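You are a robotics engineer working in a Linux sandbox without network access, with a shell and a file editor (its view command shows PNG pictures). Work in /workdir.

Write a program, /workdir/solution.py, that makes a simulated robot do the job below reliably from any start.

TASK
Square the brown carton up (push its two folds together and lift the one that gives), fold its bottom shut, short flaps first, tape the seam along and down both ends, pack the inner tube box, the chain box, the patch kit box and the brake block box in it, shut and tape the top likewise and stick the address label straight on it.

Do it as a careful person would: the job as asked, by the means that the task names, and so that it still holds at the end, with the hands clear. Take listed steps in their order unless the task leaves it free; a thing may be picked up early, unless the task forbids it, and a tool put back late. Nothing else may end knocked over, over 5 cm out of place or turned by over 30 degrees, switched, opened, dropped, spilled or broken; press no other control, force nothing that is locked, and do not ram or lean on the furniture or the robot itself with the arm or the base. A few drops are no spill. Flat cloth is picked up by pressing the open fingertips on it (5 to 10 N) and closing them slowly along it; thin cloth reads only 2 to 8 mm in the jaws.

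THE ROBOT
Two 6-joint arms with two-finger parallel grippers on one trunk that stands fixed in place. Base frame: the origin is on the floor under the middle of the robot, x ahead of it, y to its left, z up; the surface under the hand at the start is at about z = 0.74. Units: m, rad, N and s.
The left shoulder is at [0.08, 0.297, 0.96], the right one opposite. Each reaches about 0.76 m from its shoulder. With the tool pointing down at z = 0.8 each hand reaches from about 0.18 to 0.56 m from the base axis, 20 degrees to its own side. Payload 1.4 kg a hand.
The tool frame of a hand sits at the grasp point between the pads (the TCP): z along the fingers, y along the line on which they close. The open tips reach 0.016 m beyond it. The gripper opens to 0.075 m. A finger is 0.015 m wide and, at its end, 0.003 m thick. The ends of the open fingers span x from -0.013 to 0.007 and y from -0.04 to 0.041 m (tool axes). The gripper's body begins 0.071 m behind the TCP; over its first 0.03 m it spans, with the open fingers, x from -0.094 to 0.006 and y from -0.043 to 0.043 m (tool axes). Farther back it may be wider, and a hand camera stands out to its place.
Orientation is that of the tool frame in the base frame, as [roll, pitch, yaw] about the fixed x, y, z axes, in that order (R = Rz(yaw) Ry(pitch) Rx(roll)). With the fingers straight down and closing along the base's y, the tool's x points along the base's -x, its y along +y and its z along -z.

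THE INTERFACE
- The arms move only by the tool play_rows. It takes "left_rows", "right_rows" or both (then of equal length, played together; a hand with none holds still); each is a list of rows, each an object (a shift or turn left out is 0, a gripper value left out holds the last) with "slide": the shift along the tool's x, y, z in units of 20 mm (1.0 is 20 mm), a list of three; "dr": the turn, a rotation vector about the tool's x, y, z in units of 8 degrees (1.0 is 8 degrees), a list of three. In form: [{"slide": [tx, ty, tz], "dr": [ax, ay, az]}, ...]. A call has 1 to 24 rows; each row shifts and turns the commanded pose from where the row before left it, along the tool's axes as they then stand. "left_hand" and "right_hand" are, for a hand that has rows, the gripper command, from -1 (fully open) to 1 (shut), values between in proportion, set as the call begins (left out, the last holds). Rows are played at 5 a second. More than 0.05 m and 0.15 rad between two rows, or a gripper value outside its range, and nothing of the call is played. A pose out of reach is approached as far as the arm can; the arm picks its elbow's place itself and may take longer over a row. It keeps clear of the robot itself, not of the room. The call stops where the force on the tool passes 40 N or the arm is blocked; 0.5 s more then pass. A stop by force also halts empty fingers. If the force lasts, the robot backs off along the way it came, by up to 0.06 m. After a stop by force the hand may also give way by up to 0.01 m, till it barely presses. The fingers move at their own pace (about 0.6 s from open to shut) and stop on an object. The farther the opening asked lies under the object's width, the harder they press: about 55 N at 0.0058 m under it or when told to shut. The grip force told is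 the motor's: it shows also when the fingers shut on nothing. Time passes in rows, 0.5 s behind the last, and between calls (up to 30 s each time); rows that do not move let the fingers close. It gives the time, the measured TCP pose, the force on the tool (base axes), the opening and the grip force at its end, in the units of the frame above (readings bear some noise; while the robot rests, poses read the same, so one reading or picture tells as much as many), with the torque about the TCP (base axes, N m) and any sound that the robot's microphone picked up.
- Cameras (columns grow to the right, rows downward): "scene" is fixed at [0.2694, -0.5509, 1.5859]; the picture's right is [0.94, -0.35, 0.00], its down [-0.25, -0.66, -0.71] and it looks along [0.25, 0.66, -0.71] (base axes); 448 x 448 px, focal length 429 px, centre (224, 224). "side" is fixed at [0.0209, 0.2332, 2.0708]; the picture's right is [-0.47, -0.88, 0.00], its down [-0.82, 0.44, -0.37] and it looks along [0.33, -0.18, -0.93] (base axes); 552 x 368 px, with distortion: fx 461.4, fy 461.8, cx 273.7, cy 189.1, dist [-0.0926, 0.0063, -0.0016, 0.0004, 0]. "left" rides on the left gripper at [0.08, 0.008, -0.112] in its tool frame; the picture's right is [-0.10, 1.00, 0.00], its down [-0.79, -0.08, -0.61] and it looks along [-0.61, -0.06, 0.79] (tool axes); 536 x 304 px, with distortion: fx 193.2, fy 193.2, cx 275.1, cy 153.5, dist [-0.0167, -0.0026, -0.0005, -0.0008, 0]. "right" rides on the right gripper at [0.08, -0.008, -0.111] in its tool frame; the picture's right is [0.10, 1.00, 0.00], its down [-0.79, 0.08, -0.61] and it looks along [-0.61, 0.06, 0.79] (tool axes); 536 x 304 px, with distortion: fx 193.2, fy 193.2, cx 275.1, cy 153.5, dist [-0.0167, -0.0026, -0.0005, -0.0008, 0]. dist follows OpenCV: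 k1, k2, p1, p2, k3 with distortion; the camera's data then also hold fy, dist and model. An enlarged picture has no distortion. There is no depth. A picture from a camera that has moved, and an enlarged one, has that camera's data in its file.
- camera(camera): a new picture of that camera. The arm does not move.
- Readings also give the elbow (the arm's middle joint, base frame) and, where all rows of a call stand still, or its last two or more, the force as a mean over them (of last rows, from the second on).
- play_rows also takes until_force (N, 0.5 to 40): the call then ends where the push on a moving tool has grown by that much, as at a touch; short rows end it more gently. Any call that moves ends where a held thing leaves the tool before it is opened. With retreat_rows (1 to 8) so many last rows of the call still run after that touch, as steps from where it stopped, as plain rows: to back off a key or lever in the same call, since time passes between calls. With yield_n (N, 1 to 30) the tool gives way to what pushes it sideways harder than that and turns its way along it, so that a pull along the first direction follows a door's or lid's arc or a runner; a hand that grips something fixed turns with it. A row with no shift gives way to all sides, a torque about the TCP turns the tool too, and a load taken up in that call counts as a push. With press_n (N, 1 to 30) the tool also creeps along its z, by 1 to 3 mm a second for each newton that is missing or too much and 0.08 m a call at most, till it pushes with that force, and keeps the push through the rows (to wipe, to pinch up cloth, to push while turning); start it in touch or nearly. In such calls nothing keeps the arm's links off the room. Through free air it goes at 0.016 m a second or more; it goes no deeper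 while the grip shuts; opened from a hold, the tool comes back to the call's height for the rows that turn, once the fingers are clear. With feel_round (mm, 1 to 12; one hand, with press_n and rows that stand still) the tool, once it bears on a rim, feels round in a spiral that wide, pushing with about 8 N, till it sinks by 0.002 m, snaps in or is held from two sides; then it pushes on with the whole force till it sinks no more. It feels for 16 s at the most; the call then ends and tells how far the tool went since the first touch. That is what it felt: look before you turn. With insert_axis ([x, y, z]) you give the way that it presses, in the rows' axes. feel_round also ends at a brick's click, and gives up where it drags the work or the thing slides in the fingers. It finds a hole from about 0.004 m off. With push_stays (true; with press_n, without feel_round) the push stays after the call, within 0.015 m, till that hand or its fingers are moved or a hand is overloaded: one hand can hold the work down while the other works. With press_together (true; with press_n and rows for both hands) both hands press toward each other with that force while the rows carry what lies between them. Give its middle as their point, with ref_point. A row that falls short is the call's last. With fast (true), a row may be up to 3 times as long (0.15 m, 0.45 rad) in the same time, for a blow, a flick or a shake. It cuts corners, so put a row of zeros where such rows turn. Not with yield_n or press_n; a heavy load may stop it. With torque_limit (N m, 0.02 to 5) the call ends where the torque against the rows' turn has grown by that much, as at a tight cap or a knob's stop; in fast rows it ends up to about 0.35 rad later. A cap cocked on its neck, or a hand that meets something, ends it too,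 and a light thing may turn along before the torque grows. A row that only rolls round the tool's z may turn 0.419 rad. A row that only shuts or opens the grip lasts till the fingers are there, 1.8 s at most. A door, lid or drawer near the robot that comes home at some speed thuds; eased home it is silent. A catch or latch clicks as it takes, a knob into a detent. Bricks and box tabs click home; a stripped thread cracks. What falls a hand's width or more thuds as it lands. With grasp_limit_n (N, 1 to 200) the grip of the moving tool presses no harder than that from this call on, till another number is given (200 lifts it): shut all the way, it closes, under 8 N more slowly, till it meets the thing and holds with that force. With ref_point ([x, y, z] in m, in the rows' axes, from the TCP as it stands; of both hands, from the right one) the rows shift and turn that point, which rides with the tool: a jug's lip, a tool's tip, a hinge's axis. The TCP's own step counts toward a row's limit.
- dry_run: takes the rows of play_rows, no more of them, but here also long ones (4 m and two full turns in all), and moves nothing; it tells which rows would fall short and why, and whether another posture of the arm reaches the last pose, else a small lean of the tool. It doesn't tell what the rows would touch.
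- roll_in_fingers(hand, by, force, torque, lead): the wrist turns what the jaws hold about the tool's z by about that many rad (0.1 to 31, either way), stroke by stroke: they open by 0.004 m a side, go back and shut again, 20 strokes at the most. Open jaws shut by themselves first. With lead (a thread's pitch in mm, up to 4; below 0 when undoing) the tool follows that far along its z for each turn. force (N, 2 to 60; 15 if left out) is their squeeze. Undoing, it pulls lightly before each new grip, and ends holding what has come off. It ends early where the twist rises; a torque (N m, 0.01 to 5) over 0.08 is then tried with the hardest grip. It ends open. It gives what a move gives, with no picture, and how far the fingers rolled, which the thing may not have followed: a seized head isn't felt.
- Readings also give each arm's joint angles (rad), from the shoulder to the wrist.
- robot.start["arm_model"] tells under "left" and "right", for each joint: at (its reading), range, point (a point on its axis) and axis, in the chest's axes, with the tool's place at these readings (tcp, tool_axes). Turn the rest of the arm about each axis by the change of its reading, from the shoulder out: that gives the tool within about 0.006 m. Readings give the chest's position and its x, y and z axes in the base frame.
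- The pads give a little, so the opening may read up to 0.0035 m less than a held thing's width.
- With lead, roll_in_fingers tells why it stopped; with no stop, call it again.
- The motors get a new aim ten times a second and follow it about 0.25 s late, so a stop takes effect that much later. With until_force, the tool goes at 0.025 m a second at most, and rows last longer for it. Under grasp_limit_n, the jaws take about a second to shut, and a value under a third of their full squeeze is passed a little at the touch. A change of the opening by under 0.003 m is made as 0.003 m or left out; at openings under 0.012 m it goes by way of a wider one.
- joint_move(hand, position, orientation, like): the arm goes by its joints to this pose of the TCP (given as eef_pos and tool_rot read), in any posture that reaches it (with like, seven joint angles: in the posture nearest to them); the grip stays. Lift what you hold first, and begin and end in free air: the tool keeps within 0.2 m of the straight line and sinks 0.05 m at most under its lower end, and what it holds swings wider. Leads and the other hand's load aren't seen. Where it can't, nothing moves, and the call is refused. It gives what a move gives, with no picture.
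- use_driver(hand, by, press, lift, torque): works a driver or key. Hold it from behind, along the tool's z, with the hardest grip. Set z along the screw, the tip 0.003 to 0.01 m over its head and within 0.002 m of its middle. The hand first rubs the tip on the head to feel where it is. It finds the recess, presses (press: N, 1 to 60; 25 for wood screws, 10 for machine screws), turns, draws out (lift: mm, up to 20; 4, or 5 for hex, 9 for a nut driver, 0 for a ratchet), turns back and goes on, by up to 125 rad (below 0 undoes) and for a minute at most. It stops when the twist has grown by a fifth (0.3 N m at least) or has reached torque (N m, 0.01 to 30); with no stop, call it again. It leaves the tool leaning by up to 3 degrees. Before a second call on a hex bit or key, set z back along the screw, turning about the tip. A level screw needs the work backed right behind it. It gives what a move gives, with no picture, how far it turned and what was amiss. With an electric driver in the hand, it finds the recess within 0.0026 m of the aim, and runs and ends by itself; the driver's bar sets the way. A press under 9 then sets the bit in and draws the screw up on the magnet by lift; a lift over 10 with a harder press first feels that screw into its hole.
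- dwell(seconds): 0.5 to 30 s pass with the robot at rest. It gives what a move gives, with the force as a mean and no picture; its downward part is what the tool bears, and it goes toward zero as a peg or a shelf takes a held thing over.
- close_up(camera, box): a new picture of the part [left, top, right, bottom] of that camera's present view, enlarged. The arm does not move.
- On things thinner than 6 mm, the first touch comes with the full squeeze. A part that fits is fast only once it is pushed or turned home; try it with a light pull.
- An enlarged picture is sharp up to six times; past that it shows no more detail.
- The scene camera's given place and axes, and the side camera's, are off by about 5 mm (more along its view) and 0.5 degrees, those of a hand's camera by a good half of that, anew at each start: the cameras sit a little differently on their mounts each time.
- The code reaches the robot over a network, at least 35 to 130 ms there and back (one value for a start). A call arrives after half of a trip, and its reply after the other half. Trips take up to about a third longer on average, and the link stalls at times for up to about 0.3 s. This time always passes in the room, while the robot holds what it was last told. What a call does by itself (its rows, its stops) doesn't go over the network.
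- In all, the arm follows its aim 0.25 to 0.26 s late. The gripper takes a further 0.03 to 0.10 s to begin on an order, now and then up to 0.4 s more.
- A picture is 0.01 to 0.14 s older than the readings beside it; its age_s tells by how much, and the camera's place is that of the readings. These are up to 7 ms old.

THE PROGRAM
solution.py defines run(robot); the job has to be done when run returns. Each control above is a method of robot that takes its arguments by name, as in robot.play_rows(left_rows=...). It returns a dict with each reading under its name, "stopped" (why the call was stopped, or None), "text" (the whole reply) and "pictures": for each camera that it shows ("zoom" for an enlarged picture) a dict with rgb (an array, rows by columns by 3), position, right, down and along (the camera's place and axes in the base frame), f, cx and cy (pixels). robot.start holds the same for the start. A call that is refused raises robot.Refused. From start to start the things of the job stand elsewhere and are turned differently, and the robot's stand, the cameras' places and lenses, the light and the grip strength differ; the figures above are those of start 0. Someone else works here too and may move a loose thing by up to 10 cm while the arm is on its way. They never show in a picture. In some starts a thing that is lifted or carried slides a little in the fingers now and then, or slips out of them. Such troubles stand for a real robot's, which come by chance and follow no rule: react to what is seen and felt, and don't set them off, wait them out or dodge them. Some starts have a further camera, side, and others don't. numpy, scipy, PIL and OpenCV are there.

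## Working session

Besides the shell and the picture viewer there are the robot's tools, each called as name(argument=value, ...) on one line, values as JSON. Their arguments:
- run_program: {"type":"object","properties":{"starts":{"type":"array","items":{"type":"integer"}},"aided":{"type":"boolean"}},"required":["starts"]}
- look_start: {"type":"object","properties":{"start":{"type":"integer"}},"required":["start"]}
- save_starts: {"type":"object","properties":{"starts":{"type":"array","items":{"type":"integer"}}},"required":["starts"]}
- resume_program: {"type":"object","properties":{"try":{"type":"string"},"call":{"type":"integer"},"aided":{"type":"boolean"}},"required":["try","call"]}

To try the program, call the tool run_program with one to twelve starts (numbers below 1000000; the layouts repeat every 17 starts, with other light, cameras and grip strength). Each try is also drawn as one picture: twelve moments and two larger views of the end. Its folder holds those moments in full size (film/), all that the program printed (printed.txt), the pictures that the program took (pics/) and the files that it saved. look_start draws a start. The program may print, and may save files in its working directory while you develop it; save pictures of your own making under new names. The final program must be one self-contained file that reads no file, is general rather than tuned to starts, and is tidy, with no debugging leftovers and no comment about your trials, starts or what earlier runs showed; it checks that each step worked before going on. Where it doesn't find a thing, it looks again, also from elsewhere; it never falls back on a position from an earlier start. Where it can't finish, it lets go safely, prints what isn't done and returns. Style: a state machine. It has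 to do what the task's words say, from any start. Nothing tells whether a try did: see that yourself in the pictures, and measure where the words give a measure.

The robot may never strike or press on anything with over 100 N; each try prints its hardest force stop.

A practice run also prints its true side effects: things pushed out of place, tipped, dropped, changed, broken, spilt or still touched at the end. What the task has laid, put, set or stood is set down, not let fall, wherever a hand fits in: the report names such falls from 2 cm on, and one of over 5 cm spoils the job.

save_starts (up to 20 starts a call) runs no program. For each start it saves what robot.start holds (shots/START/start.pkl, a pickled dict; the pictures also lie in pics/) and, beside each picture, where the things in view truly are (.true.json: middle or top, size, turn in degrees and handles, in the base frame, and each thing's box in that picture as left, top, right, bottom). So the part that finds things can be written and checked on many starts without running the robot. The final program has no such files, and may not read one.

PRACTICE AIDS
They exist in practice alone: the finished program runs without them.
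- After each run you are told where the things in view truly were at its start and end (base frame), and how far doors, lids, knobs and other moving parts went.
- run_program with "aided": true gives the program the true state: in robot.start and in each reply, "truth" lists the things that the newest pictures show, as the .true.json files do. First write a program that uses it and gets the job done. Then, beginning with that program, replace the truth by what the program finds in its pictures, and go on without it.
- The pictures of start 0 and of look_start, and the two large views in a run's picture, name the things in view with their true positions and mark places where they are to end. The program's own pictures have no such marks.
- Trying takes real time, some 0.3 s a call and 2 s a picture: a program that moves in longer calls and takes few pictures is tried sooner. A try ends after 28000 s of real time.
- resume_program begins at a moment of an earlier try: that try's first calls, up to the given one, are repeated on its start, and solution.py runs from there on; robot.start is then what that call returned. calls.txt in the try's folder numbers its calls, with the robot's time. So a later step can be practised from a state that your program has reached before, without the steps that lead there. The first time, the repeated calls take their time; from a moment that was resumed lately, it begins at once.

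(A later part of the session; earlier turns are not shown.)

```bash
cd /workdir; cat src/55_eyes.py
```

```text
# ---------------------------------------------------------------- finding things

def alone(block):
    return [block]


def gun_reds(gun):
    """The gun's handle, and its hub as a twelve-sided disc."""
    hub = [Block(ROLL + 0.025 * UP, turn(UP, angle), vec(0.0345, 0.0092, 0.0002)) for angle in range(0, 180, 30)]
    return [moved(part, ORIGIN, gun) for part in hub + [Block(HANDLE, LEVEL, HANDLE_HALF - vec(0.002, 0.0005, 0.001))]]


def box_look(**colours):
    return Look(alone, evidence(white=0, plaster=0, dark=0, **colours), printed=True)


LOOKS = {'carton': Look(Carton.blocks,
                        evidence(card=1, tape=1, dark=0, white=0, red=0, orange=0, yellow=0, green=0, blue=0), True),
         'gun': Look(gun_reds, evidence(red=1, dark=0, white=0, tape=0, orange=0)),
         'sign': Look(alone, evidence(white=1, dark=0, plaster=0, card=0, tape=0)),
         'feeder': Look(alone, evidence(dark=1, white=0)),
         'label': Look(alone, evidence(white=1, plaster=0, dark=-0.5)),
         'table': Look(alone, evidence(**{**dict.fromkeys(PALETTE, 0), 'wood': 1, 'plaster': -1, 'white': -1})),
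         'inner tube box': box_look(blue=1),
         'chain box': box_look(yellow=1, tape=0, card=-0.3),
         'patch kit box': box_look(green=1),
         'brake block box': box_look(orange=1, tape=0.8, red=0, card=0)}

# How freely a thing shifts (m) and turns (degrees) in a fit, and how far it is sought.
ON_TABLE = vec(0.02, 0.02, 0, 0, 0, 8)
GUN_IN_HAND, BOX_IN_HAND = vec(0.005, 0.002, 0.005, 1, 5, 2), vec(0.004, 0.002, 0.004, 0.5, 1, 0.5)
NEARBY, TUMBLED, ANYWHERE = vec(0.13, 0.13, 50), vec(0.13, 0.13, 180), vec(0.3, 0.58, 180)
WORKSPACE = vec(0.42, -0.05, TABLE)
SLIP = 0.014        # by how much a hold may seem to change although nothing has slid
TAPE_GAIN = 0.12    # how much warmer in colour tape is than card, at least
# The spots on the end walls and the seam where tape is looked for, in the lid's frame, and which way each faces.
TAPE_SPOTS = np.array([(along, 0, 0.002) for along in np.linspace(-0.103, 0.103, 21)]
                      + [(side * 0.115, 0, -depth) for side in (-1, 1) for depth in (0.01, 0.02, 0.03, 0.04)])
TAPE_FACES = np.array([UP if z > 0 else np.sign(x) * AHEAD for x, _, z in TAPE_SPOTS])
HALVES = {'feeder': FEEDER_HALF, 'gun': GUN_HALF, **{name: slot.half for name, slot in SLOTS.items()}}


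class Sighting(namedtuple('Sighting', 'thing support doubt')):
    """A pose of a thing, and how much of the pictures speaks for it and against it, in whole views of it."""

    def worth(self):
        return self.support - 2 * self.doubt

    def trusted(self, least=0.25, share=0.6):
        return self.support > least and self.doubt < share * self.support


def nudged(thing, x):
    """A thing shifted and turned by six numbers; for the carton, nine more bend its corner and its flaps."""
    centre, axes = thing.centre + x[:3], rotation(x[3:6] * DEG) @ thing.axes
    if isinstance(thing, Block):
        return thing._replace(centre=centre, axes=axes)
    corner, *bends = np.r_[x[6:], np.zeros(9)]
    carton = thing.changed(centre, axes, thing.corner + corner)
    return (carton if carton.upper_end() else carton.resting()).changed(
        flaps={key: min(angle + bend, 90 if key[0] in LONG_SIDES else 130)
               for (key, angle), bend in zip(thing.flaps.items(), bends)})


def scan(look, guess, pictures, reach):
    """The pose, within a reach of the guess, at which a thing and the pixels of its colour overlap best."""
    def rate(moves):
        places = guess.centre + moves[:, None] * vec(1, 1, 0) + points @ turn(UP, -moves[:, 2])
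        seen = (picture.evidence_at(places) for picture in pictures)
        votes = sum(np.where(part > 0, part, strictness * part).mean(1) for part in seen)
        if look.printed:    # other things share the colours of the boxes
            return votes
        return votes + sum(2 * picture.explained(blocks, guess.centre, moves) for picture in pictures)

    random = np.random.default_rng(0)
    blocks = look.parts(guess)
    areas = vec(*map(face_area, blocks))
    points = np.array([blocks[i].centre - guess.centre
                       + blocks[i].axes @ (blocks[i].half * np.sin(random.uniform(-1.3, 1.3, 3)))
                       for i in random.choice(len(blocks), 90, p=areas / areas.sum())])
    moves = random.uniform(-1, 1, (6000, 3)) * reach
    for strictness, step in ((0, 1), (0.5, 0.6), (1, 0.3), (2, 0.15), (2, 0)):
        votes = np.concatenate([rate(batch) for batch in moves.reshape(-1, 400, 3)])
        moves = np.repeat(moves[np.argsort(-votes)[:30]], 40, 0)
        moves += random.normal(0, step, moves.shape) * np.minimum(reach, (0.012, 0.012, 15))
    return nudged(guess, vec(*moves[0, :2], 0, 0, 0, moves[0, 2]))


def appraise(look, thing, pictures, point):
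    """Weigh a pose by the colours within it; since glare washes these out, a clear outline counts as one more view."""
    parts = look.parts(thing)
    support, doubt = sum(picture.agreement(parts, point) for picture in pictures) / max(map(face_area, parts))
    outlined = not look.creased and any(picture.match(parts, 0.003, False).share > 0.75 for picture in pictures)
    return Sighting(thing, support + outlined, doubt)


def locate(look, guesses, pictures, others, spread, reach):
    """The best sighting of a thing in some pictures: near one of the guesses, or else within reach of them."""
    def refined(guess):
        reaches = (0.022, 0.012, 0.007, 0.004) if look.creased else (0.012, 0.008, 0.005, 0.003)
        x = fit(lambda x: look.parts(nudged(guess, x)), spread, pictures, reaches, look.creased)
        return appraise(look, nudged(guess, x), pictures, guesses[0].centre)

    for picture in pictures:
        picture.attend(look, others)
    near = max(map(refined, guesses), key=Sighting.worth)
    if near.support > 0.5 and near.doubt < 0.02 * near.support:
        return near
    far = max((refined(scan(look, guess, pictures, reach)) for guess in guesses), key=Sighting.worth)
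    return far if far.worth() > near.worth() + 2 * far.doubt * near.trusted() else near


def flat_carton_in(pictures):
    flat = Carton(WORKSPACE, axes_from(AHEAD, LEFT), 2).resting()
    return locate(LOOKS['carton'], [flat], pictures, TRUNK, ON_TABLE, vec(0.25, 0.35, 60)).thing


def play_of(carton):
    """How far the carton's pose, corner and flaps are likely to be from what is expected."""
    if carton.corner < 45:
        return np.r_[ON_TABLE, 6, np.full(8, 0.5)]
    covered = {end: min(carton.flaps[side, end] for side in LONG_SIDES) > 80 for end in (TOP, BOTTOM)}
    return np.r_[ON_TABLE, 1 if max(carton.flaps.values()) > 80 else 6,
                 [0 if covered[end] and side in SHORT_SIDES or carton.wall(side).axes[2, 0] < -0.95
                  else 12 if end == carton.upper_end() else 4 for side, end in carton.flaps]]


def locate_carton(guesses, pictures, others, reach):
    look, spread = LOOKS['carton'], play_of(guesses[0])
    sighting = locate(look, guesses, pictures, others, spread, reach)
    if sighting.doubt > 0.1 * sighting.support and guesses[0].is_loose() and guesses[0].corner > 45:
        askew = [nudged(guesses[0], np.r_[np.zeros(6), change]) for change in (-30, 25)]
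        sighting = max(sighting, locate(look, askew, pictures, others, spread, reach), key=Sighting.worth)
    if sighting.thing.is_shut(58):
        # Tape and print pass for the edge of a raised flap, so only the outline can tell that a flap is up.
        shut = appraise(look, sighting.thing.bent(range(4), 90), pictures, guesses[0].centre)
        if shut.worth() > sighting.worth() - 0.02 * len(pictures) * guesses[0].is_shut():
            return shut
    return sighting


def with_flaps_found(carton, pictures):
    """The standing carton with each upper flap at the angle that the pictures favour, whatever was expected."""
    def merit(bent):
        seen, (flap,) = appraise(LOOKS['carton'], bent, pictures, carton.centre), bent.upper_flaps([side])
        return 60 * (seen.support - seen.doubt) + sum(picture.sharpness(flap, bent.blocks()) for picture in pictures)

    for side in LONG_SIDES + SHORT_SIDES:
        if side in LONG_SIDES or not carton.is_shut(45):
            carton = max((carton.bent([side], angle) for angle in range(-10, 91, 5)), key=merit)
    return carton


def slid(hold, x):
    return hold._replace(point=hold.point + hold.axes @ x[:3], axes=hold.axes @ rotation(x[3:] * DEG))


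def slip_between(a, b):
    return apart(Block(*a[:3]), Block(*b[:3]))


def pose_held(arm, hold, thing):
    return moved(ORIGIN._replace(half=thing.half), Block(*hold[:3]), Block(*arm.measured(hold.at)[:3]))


def locate_held(arm, name, holds, thing, pictures, others):
    """The hold that fits some pictures best, near the first of the given ones or else near one of the others."""
    def parts(hold):
        return LOOKS[name].parts(pose_held(arm, hold, thing))

    def refined(hold):
        found = slid(hold, fit(lambda x: parts(slid(hold, x)), spread, pictures, (0.012, 0.008, 0.005, 0.003), False))
        return Sighting(found, *sum(picture.agreement(parts(found), centre) for picture in pictures))

    spread, centre = GUN_IN_HAND if name == 'gun' else BOX_IN_HAND, pose_held(arm, holds[0], thing).centre
    for picture in pictures:
        picture.attend(LOOKS[name], others)
    near, *slipped = map(refined, holds)
    return max([near._replace(support=1.05 * near.support)] + slipped, key=Sighting.worth).thing


class Eyes:
    """Takes the pictures, and keeps the world up to date with them."""

    def __init__(self, hands, world):
        self.hands, self.world = hands, world
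        data = hands.robot.start['pictures']
        self.cameras = {None: Camera('scene', data['scene']),
                        **{arm: Camera(arm.name, data[arm.name], arm) for arm in hands.arms}}
        self.first = {arm: Picture(camera, data[camera.name], hands) for arm, camera in self.cameras.items()}
        self.learn_tints(self.first.values())
        self.surveyed = False

    def learn_tints(self, pictures):
        for camera in self.cameras.values():
            camera.tint = tint_of(np.vstack([picture.colours[::4, ::4].reshape(-1, 3)
                                             for picture in pictures if picture.camera is camera]))
        for picture in pictures:
            picture.shares = None

    def shoot(self, arm=None):
        camera = self.cameras[arm]
        return Picture(camera, self.hands.robot.camera(camera=camera.name)['pictures'][camera.name], self.hands)

    def close_up(self, point, radius):
        """An enlarged picture by the scene camera of what lies round a point."""
        whole = self.first[None]
        pixel, depth = whole.project(point)
        half = min(radius * whole.focal[0] / depth, whole.size.min() / 2)
        pixel = np.clip(pixel, half, whole.size - half)
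        reply = self.hands.robot.close_up(camera='scene', box=np.r_[pixel - half, pixel + half].astype(int).tolist())
        return Picture(self.cameras[None], reply['pictures']['zoom'], self.hands)

    def viewpoints(self, arm, point, blocks, count, direction=-UP):
        """Aims from which a hand's camera looks at a point, as unlike each other as can be."""
        lens = self.cameras[arm].mount
        index, across, distance = grid(np.arange(len(ATTITUDES)), (-0.45, 0, 0.45), (0.25, 0.33))
        sight = unit(np.outer(across, AHEAD) + vec(0, -0.3, 1)) @ lens.axes.T
        aims = Aim(point, ATTITUDES[index], lens.centre + distance[:, None] * sight)
        aims = pick(aims, dot(aims.axes, sight[:, None]) @ unit(direction) > 0.72)
        blocks = [block._replace(margin=block.margin + 0.01) for block in blocks]
        q, cost = posture_costs(arm, Stage(aims, blocks, 0, self.hands.spheres_of_other(arm)))
        cost += np.maximum(0.27 - arm.chain(q).position[:, 0], 0) * 50
        q, chosen = q[cost < min(cost.min() + 0.5, TIGHT)], [arm.solve(arm.aim)]
        for _ in range(min(count, len(q))):
            chosen.append(q[np.argmax(np.min([norm((q - other) * LEVERS) for other in chosen], 0))])
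        for i in range(1, len(chosen)):
            chosen[i:] = sorted(chosen[i:], key=lambda other: np.abs(other - chosen[i - 1]).max())
        return [arm.aim_of(q) for q in chosen[1:]]

    def shoot_from(self, arm, aim, blocks):
        """A picture by a hand's camera from an aim, or from as near to it as the arm gets."""
        with suppress(Trouble):
            self.hands.travel(arm, aim, blocks)
        return self.shoot(arm)

    def calibrate(self, carton, pictures):
        """Find how the arms and cameras are off, from pictures of a carton that lay still; give its pose."""
        def model(x):
            for arm, part in zip(self.hands.arms, x[6:24].reshape(2, 9)):
                taught = arm.joints(vec(0.35, 0.2 * arm.side, 0.85), DOWN)
                arm.offset = part[:6]
                arm.shift = part[6:] + arm.chain(taught).position - arm.chain(taught + arm.offset).position
            for camera, part in zip(self.cameras.values(), x[24:].reshape(3, 6)):
                camera.error = part
            for picture in pictures:
                picture.place()
            return nudged(carton, x[:6]).blocks()

        arm_spread = np.r_[vec(0.8, 0.6, 0.7, 3, 2, 3) * DEG, 0.004, 0.004, 0.004]
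        scene_spread = np.r_[0.006, 0.006, 0.01, [0.5 * DEG] * 3]
        hand_spread = np.r_[0.003, 0.003, 0.006, [0.3 * DEG] * 3]
        spread = np.r_[ON_TABLE, arm_spread, arm_spread, scene_spread, hand_spread, hand_spread]
        x = fit(model, spread, pictures, (0.06, 0.045, 0.03, 0.02, 0.012, 0.007, 0.004, 0.003), False)
        model(x)
        for arm in self.hands.arms:
            arm.aim = arm.aim_of(arm.true_joints(arm.wanted - arm.trim))
        return nudged(carton, x[:6])

    def survey(self):
        """Look at the flat carton from many sides, to learn both where things are and how the arms are off."""
        pictures = list(self.first.values())
        for arm in self.hands.arms:
            self.hands.travel(arm, arm.raised(),
                              [block for block in UNSEEN if clearance(*arm.spheres(arm.read), [block]) > 0])
        self.take_in(pictures + self.look_round((2 * flat_carton_in(pictures).centre + WORKSPACE) / 3, UNSEEN, 8))

    def take_in(self, pictures):
        """Calibrate, and find everything; twice over, since things hide each other."""
        things = self.world.things
        self.learn_tints(pictures)
        things['carton'] = self.calibrate(flat_carton_in(pictures), pictures)
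        middle = self.find_table(pictures)
        sign = Block(vec(self.world.table_edge + 0.52, things['carton'].centre[1], TABLE + 0.131),
                     turn(LEFT, 35), SIGN_HALF)
        things['sign'] = self.sight('sign', [sign], pictures, vec(0.07, 0.2, 20)).thing
        for name, half in HALVES.items():
            things[name] = self.sight(name, [Block(middle + half[2] * UP, LEVEL, half)], pictures, ANYWHERE).thing
        for name in ('carton', *HALVES):
            self.seek(name, [things[name]], pictures)
        feeder = things['feeder'].centre
        label = self.seek('label', [Block(vec(*feeder[:2], LABEL_HEIGHT), LEVEL, LABEL_HALF)], pictures,
                          vec(0.05, 0.05, 180))
        if (feeder - label.centre) @ label.axes[:, 0] < 0:
            things['label'] = label._replace(axes=turn(UP, 180) @ label.axes)
        self.surveyed = True

    def find_table(self, pictures):
        """Find the table's front edge and the walls at its ends, in a map of where wood shows; give its middle."""
        xs, ys = np.arange(-0.1, 1.2, 0.005), np.arange(-1.1, 0.9, 0.005)
        points = np.stack(np.broadcast_arrays(xs[:, None], ys, TABLE), -1)
        for picture in pictures:
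            picture.attend(LOOKS['table'], self.world.carton.blocks() + TRUNK)
        seen = np.array([picture.evidence_at(points) for picture in pictures])
        wood = seen.sum(0) / (np.abs(seen).sum(0) + 1)
        sums = cv2.matchTemplate(np.float32(wood), np.ones(np.rint(TABLE_SIZE / 0.005).astype(int), np.float32),
                                 cv2.TM_CCORR)
        front, right = np.unravel_index(sums.argmax(), sums.shape)
        self.world.table_edge = xs[front]
        self.world.walls = [Block(vec(0, ys[right] + beyond, 1), LEVEL, vec(1.5, 0.1, 1), margin)
                            for beyond, margin in ((-0.1, 0), (TABLE_SIZE[1] + 0.1, 0.04))]
        return vec(*(vec(xs[front], ys[right]) + TABLE_SIZE / 2), TABLE)

    def look_round(self, point, blocks, count):
        """Pictures of what lies round a point, from several places by each hand that is free; it ends raised."""
        hands, pictures = self.hands, []
        hands.travel(hands.right, hands.right.raised(), blocks)
        for arm in [arm for arm in hands.arms if not arm.aim.force.any()]:
            for i, aim in enumerate(self.viewpoints(arm, point, blocks, count)):
                pictures += [self.shoot_from(arm, aim, blocks)] + [self.close_up(point, 0.3) for _ in range(i % 4 == 0)]
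            hands.travel(arm, arm.raised(), blocks)
        return pictures + [self.shoot()]

    def glance(self, point, radius):
        """Pictures of what lies round a point, by the cameras that have it in view from where they are."""
        pictures = [self.close_up(point, radius)]
        for arm in self.hands.arms:
            lens = moved(self.cameras[arm].mount, ORIGIN, Block(*arm.measured()[:3]))
            x, y, z = (point - lens.centre) @ lens.axes
            if max(abs(x) - 1.4 * z, abs(y) - 0.8 * z) < radius / 3:
                pictures.append(self.shoot(arm))
        return pictures

    def sight(self, name, guesses, pictures, reach=NEARBY):
        others = self.world.screens(name, *['carton'] * (name == 'label'))
        if name == 'carton':
            return locate_carton(guesses, pictures, others, reach)
        return locate(LOOKS[name], guesses, pictures, others, ON_TABLE, reach)

    def find(self, name, *expected):
        """Find a thing near where it is expected or was last seen, without moving; a surprise takes more proof."""
        guesses = expected or [self.world.things[name]]
        sighting = self.sight(name, guesses,
                              self.glance(guesses[0].centre, 0.28 if name in ('carton', 'gun') else 0.17))
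        surprise = min(apart(guess, sighting.thing) for guess in guesses)
        if not sighting.trusted(0.25 if surprise > 0.008 else 0.08,
                                0.15 if surprise > 0.03 and name == 'carton' else 0.6):
            raise Trouble(f'the {name} is not to be seen')
        self.world.things[name] = sighting.thing
        return sighting.thing

    def confirm(self, expected, within=0.025):
        """Find the carton after work that should have left it in its place."""
        carton = self.find('carton', expected)
        if apart(carton, expected) > within:
            raise Trouble('the carton did not stay in its place')
        return carton

    def find_held(self, arm, name, hold, thing):
        """A hold as the pictures show it; of the gun, the hand's own camera tells best, unless it has slipped far."""
        holds, others = [hold], self.world.screens()
        if name == 'gun':
            holds = [slid(hold, vec(0, 0, 0, 0, angle, 0)) for angle in (0, -26, -13, 13, 26)]
            found = locate_held(arm, name, holds, thing, [self.shoot(arm)], others)
            if slip_between(hold, found) < SLIP:
                return found
            holds = [shifted(hold, along * AHEAD) for along in (0, 0.02, -0.02, -0.04, -0.06) for hold in holds]
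        return locate_held(arm, name, holds, thing,
                           self.glance(pose_held(arm, hold, thing).centre, 2 * thing.half[0]), others)

    def tape_gains(self, picture):
        """By how much the spots that are to be taped are warmer in colour than the card beside them."""
        lid = self.world.carton.lid()
        points = lid.centre + (TAPE_SPOTS[:, None] + np.outer((-0.05, -0.008, 0.008, 0.05), LEFT)) @ lid.axes.T
        facing = dot(unit(picture.pose.centre - points), (TAPE_FACES @ lid.axes.T)[:, None])
        picture.attend(LOOKS['carton'], self.world.screens('carton'))
        pixels, depth = picture.project(points)
        warmth = picture.sample(picture.colours[..., 0], pixels) - picture.camera.tint[0]
        warmth = np.where(picture.shows(pixels, depth) & (facing > 0.25), np.maximum(warmth, -0.15), np.nan)
        return np.nan_to_num(warmth[:, 1:3].min(1) - np.fmax(warmth[:, 0], warmth[:, 3]))

    def tape_shows(self):
        """At which spots tape is to be seen; the hands look where need be, clear of flaps that may have risen."""
        hands, carton = self.hands, self.world.carton
        blocks = self.world.everything() + sprung_back(carton).blocks()
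        shows = self.tape_gains(self.close_up(carton.centre, 0.2)) > TAPE_GAIN
        for arm in hands.arms:
            out = arm.side * carton.along()
            for aim in self.viewpoints(arm, carton.lid().centre + LENGTH / 2 * out, blocks, 3, -out - 0.8 * UP):
                if not shows.all():
                    shows |= self.tape_gains(self.shoot_from(arm, aim, blocks)) > TAPE_GAIN
            hands.travel(arm, arm.raised(), blocks)
        return shows

    def seek(self, name, guesses, pictures, reach=NEARBY):
        """Find a thing in these pictures; failing that, look from above where it was, then all over the table."""
        sighting = self.sight(name, guesses, pictures, reach)
        for point in (guesses[0].centre, WORKSPACE + 0.3 * LEFT, WORKSPACE - 0.3 * LEFT):
            if not sighting.trusted():
                pictures = self.look_round(point, self.world.everything(), 2)
                sighting = self.sight(name, [nudged(guess, np.r_[(point - guess.centre)[:2], np.zeros(4)])
                                             for guess in guesses],
                                      pictures, reach + vec(0.12, 0.12, 0))
        if name == 'carton' and sighting.thing.upper_end() and not sighting.thing.is_shut():
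            sighting = self.sight(name, [with_flaps_found(sighting.thing, pictures)], pictures)
        if not sighting.trusted():
            raise Trouble(f'the {name} is nowhere to be found')
        self.world.things[name] = sighting.thing
        return sighting.thing
```

```bash
cd /workdir; grep -n "gun\|GUN" src/35_holds.py | head -70; echo; cat src/30_plan.py
```

```text
341:def gun_hold(lean, flipped):
342:    """A hold on the gun's handle, in the gun's frame; flipped, the hand camera looks over the roll."""
348:    """The gun's roller at a place in the seam's plane, with the gun sloping down to it from its handle."""
353:# Places of the roller, as (along the seam, over the lid, slope of the gun, push along the seam, push upward).
389:def with_gun(arm, hold):
391:    loaded.load(hold, GUN_SPHERES, GUN_WEIGHT, ROLL)
397:    """A hold on the gun and its slope at the far wall, low enough for the left arm to reach over it."""
400:        loaded = with_gun(right, hold)
410:TAPING_HOLDS = [gun_hold(lean, True) for lean in range(-12, 13, 3)]
411:GUN_HOLDS = [gun_hold(lean, False) for lean in (0, 10, 20, 30, 40)] + TAPING_HOLDS
412:GUN_JAWS = 0.055
421:def gun_costs(world, arm, gun, holds):
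422:    return grasp_costs(arm, stack(holds), gun, world.all_but('gun'), GUN_JAWS)
425:def gun_aside(world, arm, gun):
426:    """A place for the gun well to the right and across the arm, where it can be gripped the other way round."""
427:    here, options = gun_costs(world, arm, gun, GUN_HOLDS), []
431:        place = gun._replace(centre=vec(*centre[:2], gun.centre[2]), axes=axes)
432:        centres, radii = place.centre + GUN_SPHERES[:, :3] @ axes.T, GUN_SPHERES[:, 3]
433:        if centres[:, 0].min() > world.table_edge + 0.02 and clearance(centres, radii, world.all_but('gun')) > 0.025:
434:            cost = np.min(here + gun_costs(world, arm, place, GUN_HOLDS))
435:            cost += gun_costs(world, arm, place, TAPING_HOLDS).mean()
436:            options.append((place, cost + 60 * max(centres[:, 1].max() + 0.54, 0) + 3 * apart(place, gun)))
437:    return best_of(options or [(gun, 0)], 'lay the gun ready')

# ---------------------------------------------------------------- posture planning

def clearance(centres, radii, blocks, others=None):
    """The least gap, less each block's margin, from a stack of sphere sets to blocks and other spheres."""
    least = np.full(centres.shape[:-2], 1.0)
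    flat = centres.reshape(-1, 3).astype(np.float32)
    for block in blocks:
        outside = np.abs((flat - np.float32(block.centre)) @ np.float32(block.axes)) - np.float32(block.half)
        x, y, z = outside.T
        gap = np.sqrt(np.maximum(x, 0) ** 2 + np.maximum(y, 0) ** 2 + np.maximum(z, 0) ** 2)
        gap += np.minimum(np.maximum(np.maximum(x, y), z), 0)
        least = np.minimum(least, (gap.reshape(centres.shape[:-1]) - radii).min(-1) - block.margin)
    if others is not None:
        places, sizes = np.float32(others[0]), np.float32(others[1])
        squares = (dot(batch, batch)[:, None] - 2 * batch @ places.T + dot(places, places)
                   for batch in np.array_split(flat, 1 + len(flat) * len(places) // 100000))
        gap = np.concatenate([(np.sqrt(np.maximum(square, 0)) - sizes).min(-1) for square in squares])
        least = np.minimum(least, (gap.reshape(centres.shape[:-1]) - radii).min(-1))
    return least


def room_of(arm, q, command, blocks, others, opening=None):
    """An arm's clearance as it truly stands, and as the robot reckons it from its commands."""
    true, radii = arm.spheres(q, opening)
    told = arm.spheres(command, opening)[0] - arm.shift
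    return np.minimum(clearance(true, radii, blocks, others and (others.true, others.radii + 0.01)),
                      clearance(told, radii, TRUNK, others and (others.told, others.radii + 0.015)))


def all_attitudes():
    """Tool frames spread over every direction from straight down to a little over level."""
    frames = []
    for lean in range(0, 106, 15):
        count = max(1, round(24 * np.sin(lean * DEG)))
        toward, roll = grid(np.arange(count) * 360 / count, np.arange(0, 360, 20))
        frames.append(turn(UP, toward) @ turn(LEFT, -lean) @ turn(UP, roll) @ DOWN)
    return np.concatenate(frames)


ATTITUDES = all_attitudes()
STEEP = ATTITUDES[ATTITUDES[:, 2, 2] < -0.85]
TIGHT = 50.0    # a plan that costs this much leaves no room for error, and is only taken for want of a better one
UNFIT = 5000.0  # one that costs this much breaks a joint stop or runs into something

Sweep = namedtuple('Sweep', 'true told radii')
Stage = namedtuple('Stage', 'aims blocks cost others', defaults=(0.0, None))
Stage.__doc__ = 'One waypoint: a stack of aims to choose from, the obstacles then, and a cost for each aim.'


def touch_aims(point, direction, attitudes=ATTITUDES, force=0.0):
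    """Aims that put the leading corner of the shut fingertips on a point, pushing along a direction."""
    corner = TIP_CORNERS[np.argmax(direction @ attitudes @ TIP_CORNERS.T, -1)]
    return Aim(point, attitudes, corner, force * direction)


def placed(aims, frame):
    """Aims that are given in a thing's own frame, in the base frame."""
    return Aim(frame.centre + aims.point @ frame.axes.T, frame.axes @ aims.axes, aims.at, aims.force @ frame.axes.T)


def carried(aim, old, new):
    """An aim that has gone along with a thing from its old pose to its new one."""
    return placed(Aim((aim.point - old.centre) @ old.axes, old.axes.T @ aim.axes, aim.at, aim.force @ old.axes), new)


def pick(aims, index):
    count = max(len(aims.axes) if aims.axes.ndim == 3 else 1, len(np.atleast_2d(aims.point)))
    return Aim(*(np.broadcast_to(part, (count,) + shape)[index]
                 for part, shape in zip(aims, ((3,), (3, 3), (3,), (3,)))))


def stack(aims):
    return Aim(*map(np.array, zip(*aims)))


def sweep_of(arm, q, command, opening=None):
    (true, radii), (told, _) = arm.spheres(q, opening), arm.spheres(command, opening)
    return Sweep(true.reshape(-1, 3), told.reshape(-1, 3) - arm.shift, np.resize(radii, true.size // 3))


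def swept(arm, aims, opening=None):
    """The spheres of an arm at all these aims together."""
    return sweep_of(arm, arm.solve(stack(aims)), arm.command_for(stack(aims)), opening)


def posture_costs(arm, stage, opening=None):
    """The joints for each aim of a stage, and a cost that grows near stops and obstacles."""
    q, command = np.atleast_2d(arm.solve(stage.aims), arm.command_for(stage.aims))
    slack = joint_slack(command)
    cost = 15 * np.maximum(0.3 - slack, 0) ** 2 + TIGHT * (slack < 0.03) + UNFIT * (slack < 0) + stage.cost
    worth = np.argsort(cost)[:max(20, np.sum(cost < UNFIT))]
    gap = np.full(len(q), -0.05)
    gap[worth] = room_of(arm, q[worth], command[worth], stage.blocks, stage.others, opening)
    return q, cost + 4000 * np.maximum(0.015 - gap, 0) ** 2 + TIGHT * (gap < 0) + UNFIT * (gap < -0.006)


def way_cost(arm, aims, blocks, opening=None, others=None):
    costs = posture_costs(arm, Stage(stack(aims), blocks, 0, others), opening)[1]
    return costs.max() + costs.mean()


def choose(arm, stages, opening=None, rigid=False):
    """The cheapest smooth run of aims, one from each stage (if rigid, the same one), and its cost."""
    solved = [posture_costs(arm, stage, opening) for stage in stages]
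    if rigid:
        costs = np.array(np.broadcast_arrays(*(cost for _, cost in solved)))
        total = costs.max(0) + costs.mean(0)
        return [pick(stage.aims, total.argmin()) for stage in stages], total.min()
    kept = [np.argsort(cost)[:400] for _, cost in solved]
    total, came_from = solved[0][1][kept[0]], []
    for i in range(1, len(stages)):
        before, after = solved[i - 1][0][kept[i - 1]], solved[i][0][kept[i]]
        change = dot(before, before)[:, None] - 2 * before @ after.T + dot(after, after)
        options = total[:, None] + 3 * change + 6 * change ** 2
        came_from.append(options.argmin(0))
        total = options.min(0) + solved[i][1][kept[i]]
    route = [total.argmin()]
    for links in came_from[::-1]:
        route.insert(0, links[route[0]])
    return [pick(stage.aims, keep[i]) for stage, keep, i in zip(stages, kept, route)], total.min()


def cheapest(plans):
    return min(plans, key=lambda pair: pair[1])


def best_of(plans, what):
    """The cheapest of some (plan, cost) pairs, provided that it can be carried out."""
    plan, cost = cheapest(plans)
    if cost >= UNFIT:
        raise Trouble(f'no posture serves to {what}')
    return plan


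def search(options, rate, enough, most=30):
    """Rate (option, cost) pairs further, cheapest first, until one adds little enough; give the best pair.

    More than the most are rated only while none of them can be carried out.
    """
    best = (None, np.inf)
    for count, (option, cost) in enumerate(sorted(options, key=lambda pair: pair[1])):
        if best[1] <= cost + enough or best[0] and cost >= UNFIT or count >= most and best[1] < UNFIT:
            break
        plan, more = rate(option)
        best = cheapest([best, (plan, cost + more)])
    return best


def find_route(arm, start, goal, blocks, others):
    """Joint vectors that lead through free air from one posture to another, as far from things as they can."""
    def room(q):
        return room_of(arm, q, q - arm.offset, blocks, others)

    def length(a, b):
        return norm((b - a) * LEVERS)

    def free(a, b, count=13):
        """Whether the straight way in joint space keeps its distance; less will do near an end that has less."""
        a, b = np.broadcast_arrays(a, b)
        part, span = np.linspace(0, 1, count), length(a, b)[..., None]
        gaps = room(a[..., None, :] + (b - a)[..., None, :] * part[:, None])
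        needed = [np.maximum(gap + 0.06 * away, np.minimum(gap + 0.3 * away, 0.004)) - 0.002
                  for gap, away in ((gaps[..., :1], span * part), (gaps[..., -1:], span * (1 - part)))]
        return np.all(gaps >= np.minimum(distance, np.minimum(*needed)), -1)

    def routes(spread):
        yield [goal]
        stops = start + (goal - start) * random.beta(0.6, 0.6, (500, 1)) + random.normal(0, spread, (500, 6)) / LEVERS
        stops = stops[(joint_slack(arm.reading_for(stops)) > 0.1)
                      & (length(stops, arm.solve(arm.aim_of(stops))) < 1e-6)]
        stops = stops[(room(stops) > distance + 0.008) & (stops[:, 1:4].sum(1) > 0.3)][:150]
        stops = stops[np.argsort(length(start, stops) + length(stops, goal))]
        firsts, lasts = free(start, stops), free(stops, goal)
        yield from ([stop, goal] for stop in stops[firsts & lasts])
        seconds = stops[lasts][:25]
        for first in stops[firsts][:12]:
            yield from ([first, second, goal] for second in seconds[free(first, seconds)][:3])

    random = np.random.default_rng(0)
    for distance, spread in [*product((0.026, 0.012), (0.03, 0.07, 0.14)), (0.012, 0.22)]:
        for route in routes(spread):
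            if all(free(a, b, 3 + int(length(a, b) / 0.003)) for a, b in zip([start] + route, route)):
                return route
    raise Trouble(f'the {arm.name} arm has no free way')
```

```bash
cd /workdir; cat src/40_motion.py; cat exp/tum.py; cat exp/lab.py
```

```text
# ---------------------------------------------------------------- motion

def shifted(aim, shift, force=ZERO):
    return aim._replace(point=aim.point + shift, force=force)


def blend(a, b, part):
    """The aim that lies this part of the way from a to b, with b's tool point going straight."""
    start = a.point + a.axes @ (b.at - a.at)
    return Aim(start + (b.point - start) * part, a.axes @ rotation(rotation_vector(a.axes.T @ b.axes) * part),
               b.at, a.force + (b.force - a.force) * part)


class Hands:
    """Turns aims in true coordinates into rows for the robot, and keeps track of the replies."""

    def __init__(self, robot):
        self.robot = robot
        self.left, self.right = self.arms = Arm('left'), Arm('right')
        self.reply, self.sounds = None, ''
        self.caution = 0.0      # how much farther than usual the arms keep apart, after the robot has objected
        self.note(robot.start)
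        for arm in self.arms:
            self.restart(arm, arm.read)

    def other(self, arm):
        return self.right if arm is self.left else self.left

    def note(self, reply):
        self.reply = reply
        self.sounds += reply['text'].partition('heard:')[2].partition('\n')[0]
        for arm in self.arms:
            axes = Rotation.from_euler('xyz', reply[arm.name + '_tool_rot']).as_matrix()
            arm.read = arm.joints(np.array(reply[arm.name + '_eef_pos']), axes)

    def listen(self):
        """What has been heard since this was last asked."""
        sounds, self.sounds = self.sounds, ''
        return sounds

    def width(self, arm):
        return self.reply[arm.name + '_gripper_width']

    def borne(self, arm):
        """The force with which something bears a hand up."""
        return self.reply[arm.name + '_force'][2]

    def bites(self, arm):
        """Whether something keeps the jaws wider than they were told to be."""
        return self.width(arm) > arm.opening + 0.001

    @staticmethod
    def restart(arm, q):
        """Begin anew from these commanded joints, with the measured pose as the aim."""
        arm.sent = arm.wanted = q
        arm.aim = arm.measured()
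        arm.lead, arm.trim = np.zeros(6), np.zeros(6)

    def command(self, arm, q):
        """Tell an arm outright where to be; rows only tell it how far to go, and the robot may bend them on its own."""
        pose = arm.chain(q)
        with suppress(self.robot.Refused):
            self.note(self.robot.joint_move(hand=arm.name, position=pose.position.tolist(),
                                            orientation=Rotation.from_matrix(pose.axes).as_euler('xyz').tolist(),
                                            like=list(self.reply[arm.name + '_joint angles'])))

    def hold_still(self, *arms):
        """Command the poses that arms have come to, since after a fault the last command is not known."""
        for arm in arms:
            q = arm.read
            self.command(arm, q)
            self.restart(arm, q)

    @staticmethod
    def row(arm, aim):
        """The row that takes an arm on to the next aim."""
        wanted = arm.command_for(aim)
        arm.trim = arm.trim * np.exp(-np.abs(wanted + arm.trim - arm.wanted).max() / 0.5)
        wanted = wanted + arm.trim
        arm.lead = np.clip(arm.lead + 5 * (wanted - arm.wanted), -LEAD, LEAD)
        sent = np.clip(wanted + arm.lead, LOWER + 0.01, UPPER - 0.01)
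        old, new = arm.chain(arm.sent), arm.chain(sent)
        while norm(new.position - old.position) > 0.049 or angle_between(old.axes, new.axes) > 0.148:
            sent = sent + 0.1 * (arm.sent - sent)
            new = arm.chain(sent)
        arm.aim, arm.wanted, arm.sent = aim, wanted, sent
        return {'slide': ((new.position - old.position) @ old.axes / 0.02).tolist(),
                'dr': (rotation_vector(old.axes.T @ new.axes) / (8 * DEG)).tolist()}

    def play(self, ways, options):
        """Play a row for each aim, in one call; tell what went wrong, if anything."""
        rows = {arm.name + '_rows': [self.row(arm, aim) for aim in way] for arm, way in ways.items()}
        try:
            self.note(self.robot.play_rows(**rows, **options))
        except self.robot.Refused as refusal:
            return str(refusal)
        shortfalls = [line for line in self.reply['text'].splitlines() if 'out of reach' in line]
        return self.reply['stopped'] or ' '.join(shortfalls)

    def move(self, paths, step=0.025, grip=None, rest=0, **options):
        """Take the arms through their aims side by side, at most `step` metres a row."""
        grip = grip or {}
        paths = {arm: path if isinstance(path, list) else [path] for arm, path in paths.items()}
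        paths = {**{arm: [arm.aim] for arm in grip}, **paths}
        ways = {arm: [arm.aim] for arm in paths}
        for i in range(max(map(len, paths.values()))):
            goals = {arm: path[min(i, len(path) - 1)] for arm, path in paths.items()}
            count = 1
            for arm, goal in goals.items():
                old = arm.chain(arm.command_for(ways[arm][-1]) if i else arm.sent)
                new = arm.chain(arm.command_for(goal) + (0 if i else arm.trim + arm.lead))
                count = max(count, int(np.ceil(max(norm(new.position - old.position) / step,
                                                   angle_between(old.axes, new.axes) / min(0.085, 7 * step)))))
            for arm, goal in goals.items():
                ways[arm] += [blend(ways[arm][-1], goal, k / count) for k in range(1, count + 1)]
        ways = {arm: way[1:] + way[-1:] * rest for arm, way in ways.items()}
        for arm, opening in grip.items():
            arm.opening = opening
            options[arm.name + '_hand'] = float(np.clip(1 - 2 * opening / OPEN, -1, 1))
        for first in range(0, max(map(len, ways.values())), 24):
            fault = self.play({arm: way[first:first + 24] for arm, way in ways.items()}, options)
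            if fault and 'this posture; short by 0.0 m' in fault:     # the tool has only been leant a little
                aims = {arm: arm.aim for arm in ways}
                self.hold_still(*ways)
                fault = self.play({arm: [blend(arm.aim, aim, 0.5), aim] for arm, aim in aims.items()}, {})
            if fault:
                kind = Crowded if 'other arm' in fault else Slip if 'left the tool' in fault else Trouble
                self.caution += 0.012 * (kind is Crowded)
                self.hold_still(*self.arms)
                raise kind(f'a move was cut short: {fault}')

    def draw_off(self, arm, shift, step=0.025):
        """Shift a hand away from its work; it leans as little as keeps the arm off its stops."""
        leans = np.stack(grid(*[np.arange(-20, 21, 5) * DEG] * 3), -1)
        aims = shifted(arm.aim, shift)._replace(axes=rotation(leans) @ arm.aim.axes)
        merit = np.minimum(joint_slack(arm.command_for(aims)), 0.02) - 0.01 * norm(leans)
        self.move({arm: pick(aims, merit.argmax())}, step)

    def settle(self, *arms, within=0.0015, tries=3):
        """Trim away what friction has left between the aim and the tool, except along its push."""
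        for _ in range(tries):
            unsettled = []
            for arm in arms:
                q = arm.solve(arm.aim)
                levers = arm.levers(q, arm.aim.at)
                error = q - arm.true_joints(arm.read) + SAG * (levers @ arm.aim.force + arm.load_torque(q))
                if arm.aim.force.any():
                    along = levers @ arm.aim.force
                    error -= along / STIFFNESS * (along @ error) / (along @ (along / STIFFNESS))
                if norm(error @ levers) > within or np.abs(error).max() > 10 * within:
                    arm.trim = arm.trim + 0.8 * np.clip(error, -0.04, 0.04)
                    unsettled.append(arm)
            if not unsettled:
                return
            self.move({arm: arm.aim for arm in unsettled})

    def grip(self, arm, opening, force=200):
        """Open or shut the jaws where they are, and give the width that they come to."""
        self.move({}, grip={arm: opening}, rest=3 if force == 200 else 7, grasp_limit_n=force)
        return self.width(arm)

    def feel_table(self, aims):
        """Set shut fingertips on the table; give, for each hand, by how much its height reads too great."""
        def lowest(aim):
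            return (aim.point + (TIP_CORNERS - aim.at) @ aim.axes.T)[:, 2].min() - TABLE

        aims = {arm: shifted(aim, -lowest(aim) * UP) for arm, aim in aims.items()}
        self.move({arm: [shifted(aim, 0.006 * UP), shifted(aim, -0.003 * UP, -3 * UP), shifted(aim, -0.002 * UP, -UP)]
                   for arm, aim in aims.items()}, step=0.008)
        return {arm: lowest(arm.measured()) for arm in aims}

    def feel_ahead(self, arm, direction, reach, step):
        """Creep along a direction until the tool stays two steps behind its aim; give how far it got."""
        start = arm.aim
        for way in np.arange(2 * step, reach + step / 2, step):
            self.move({arm: shifted(start, way * direction)})
            reached = (arm.measured(start.at).point - start.point) @ direction
            if way - reached > 2 * step:
                break
        return reached

    def spheres_of_other(self, arm):
        other = self.other(arm)
        sweep = sweep_of(other, other.true_joints(other.read), other.sent)
        return sweep._replace(radii=sweep.radii + self.caution)

    def route(self, arm, goal, blocks):
        """The joint vectors that lead to an aim; added caution is given up where it leaves no way."""
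        others = self.spheres_of_other(arm)
        with suppress(Trouble):
            if room_of(arm, arm.solve(goal), arm.command_for(goal), [], others) > -0.008:
                return find_route(arm, arm.solve(arm.aim), arm.solve(goal), blocks, others)
        if self.caution < 0.001:
            raise Trouble(f'the {arm.name} arm has no free way')
        self.caution -= 0.006
        return self.route(arm, goal, blocks)

    def follow_route(self, arm, goal, blocks):
        if norm((arm.sent - arm.read - arm.load_torque(arm.read) / STIFFNESS) * LEVERS) > 0.018:
            self.hold_still(arm)
        q, path = arm.solve(arm.aim), []
        for stop in self.route(arm, goal, blocks):
            count = int(np.ceil(np.abs(stop - q).max() / 0.17 + 1e-9))
            path += [arm.aim_of(q + (stop - q) * k / count) for k in range(1, count + 1)]
            q = stop
        if norm(arm.command_for(goal) - arm.command_for(arm.aim)) > 1e-4:
            self.move({arm: path[:-1] + [goal]}, step=0.04)
            self.command(arm, arm.sent)
            self.caution = 0.0

    def travel(self, arm, goal, blocks, opening=None):
        """Take one arm through free air to an aim; the jaws narrow before it sets out, or widen when it is there."""
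        if opening is not None and opening < arm.opening:
            self.grip(arm, opening)
        try:
            self.follow_route(arm, goal, blocks)
        except Crowded:
            self.follow_route(arm, goal, blocks)
        if opening is not None and opening > arm.opening:
            self.grip(arm, opening)


exec(open('/workdir/exp/replay.py').read())
def reds(gun):
    hubs=[Block(ROLL+s*0.025*UP,turn(UP,a),vec(0.0345,0.0092,0.0002)) for s in (1,-1) for a in range(0,180,30)]
    return [moved(p,ORIGIN,gun) for p in hubs[SL]+[Block(HANDLE,LEVEL,HANDLE_HALF-vec(.002,.0005,.001))]]
ims=[]
for run,ns,SL,A,z,xy in [('141_start192',(494,),slice(6,12),turn(AHEAD,180),.769,(.3,-.56)),('141_start199',(860,945),slice(0,6),turn(LEFT,-20.9)@turn(AHEAD,-90),TABLE+.0525-.037*.357+.0093,(.5,-.38))]:
  for n in ns:
    rec=[r for r in records(run) if r['n']==n and r['name']=='gun'][0]; r,E,P=scene_of(rec)
    look=LOOKS['gun']._replace(parts=reds); oth=E.world.screens('gun')
    s=locate(look,[Block(vec(*xy,z),A,GUN_HALF)],P,oth,ON_TABLE,TUMBLED); g=s.thing
    x=fit(lambda x:reds(nudged(g,x)),vec(.02,.02,.02,10,10,10),P,(.012,.008,.005,.003),False); g2=nudged(g,x)
    print(run,n,g.centre.round(3),round(bearing(g.axes[:,0])),'%.2f/%.2f'%s[1:],'free',(x*[1e3,1e3,1e3,1,1,1]).round(1),'%.2f/%.2f'%appraise(look,g2,P,g.centre)[1:],'up in gun',g2.axes[2].round(3),E.world.table_edge, r['guesses'][0].centre.round(3))
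    for p in P:
        u,d=p.project(g.centre)
        if d>0 and (u>-30).all() and (u<p.size+30).all():
            a,f=crop(p,p.rgb[...,::-1].copy(),g.centre,.2,300); b,_=crop(p,PAINT[p.shares.argmax(0)],g.centre,.2,300)
            for B,c in ((reds(g),(0,255,0)),(reds(g2),(255,255,0))):
                for q in f(p.project(edges_of(B)[0])[0]): cv2.circle(a,tuple(np.int32(q+.5)),0,c,-1)
            ims.append(np.vstack([a,b]))
show(ims,6)
exec(open('/workdir/exp/replay.py').read())
mock_eyes(); MOCK=True
def world_of(n):
    os.environ['LAY']=str(n); r=Rb(); r.start=pickle.load(open('/workdir/shots/%d/start.pkl'%(n%17),'rb')); H=Hands(r); W=World(); E=Eyes.__new__(Eyes); E.hands,E.world=H,W; H.travel=lambda *a:0; E.survey(); return H,W
def standing(W,x=.395,y=-.08,u=86,shut=True):
    c=Carton(ZERO,np.eye(3),90,{(s,e):90*(e<0 or shut) for s in range(4) for e in(1,-1)}).resting().at(vec(x,y),u); W.things['carton']=c; return c
exec(open('/workdir/exp/why.py').read()); log=print
def job_at(path):
    d=load_state('/workdir/runs/'+path); J=Job.__new__(Job); J.__dict__.update(d['J']); J.hands,J.world=d['H'],d['W']; J.left,J.right=J.hands.arms; J.held={getattr(J,a):h for a,h in J.held.items()}; return J
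```

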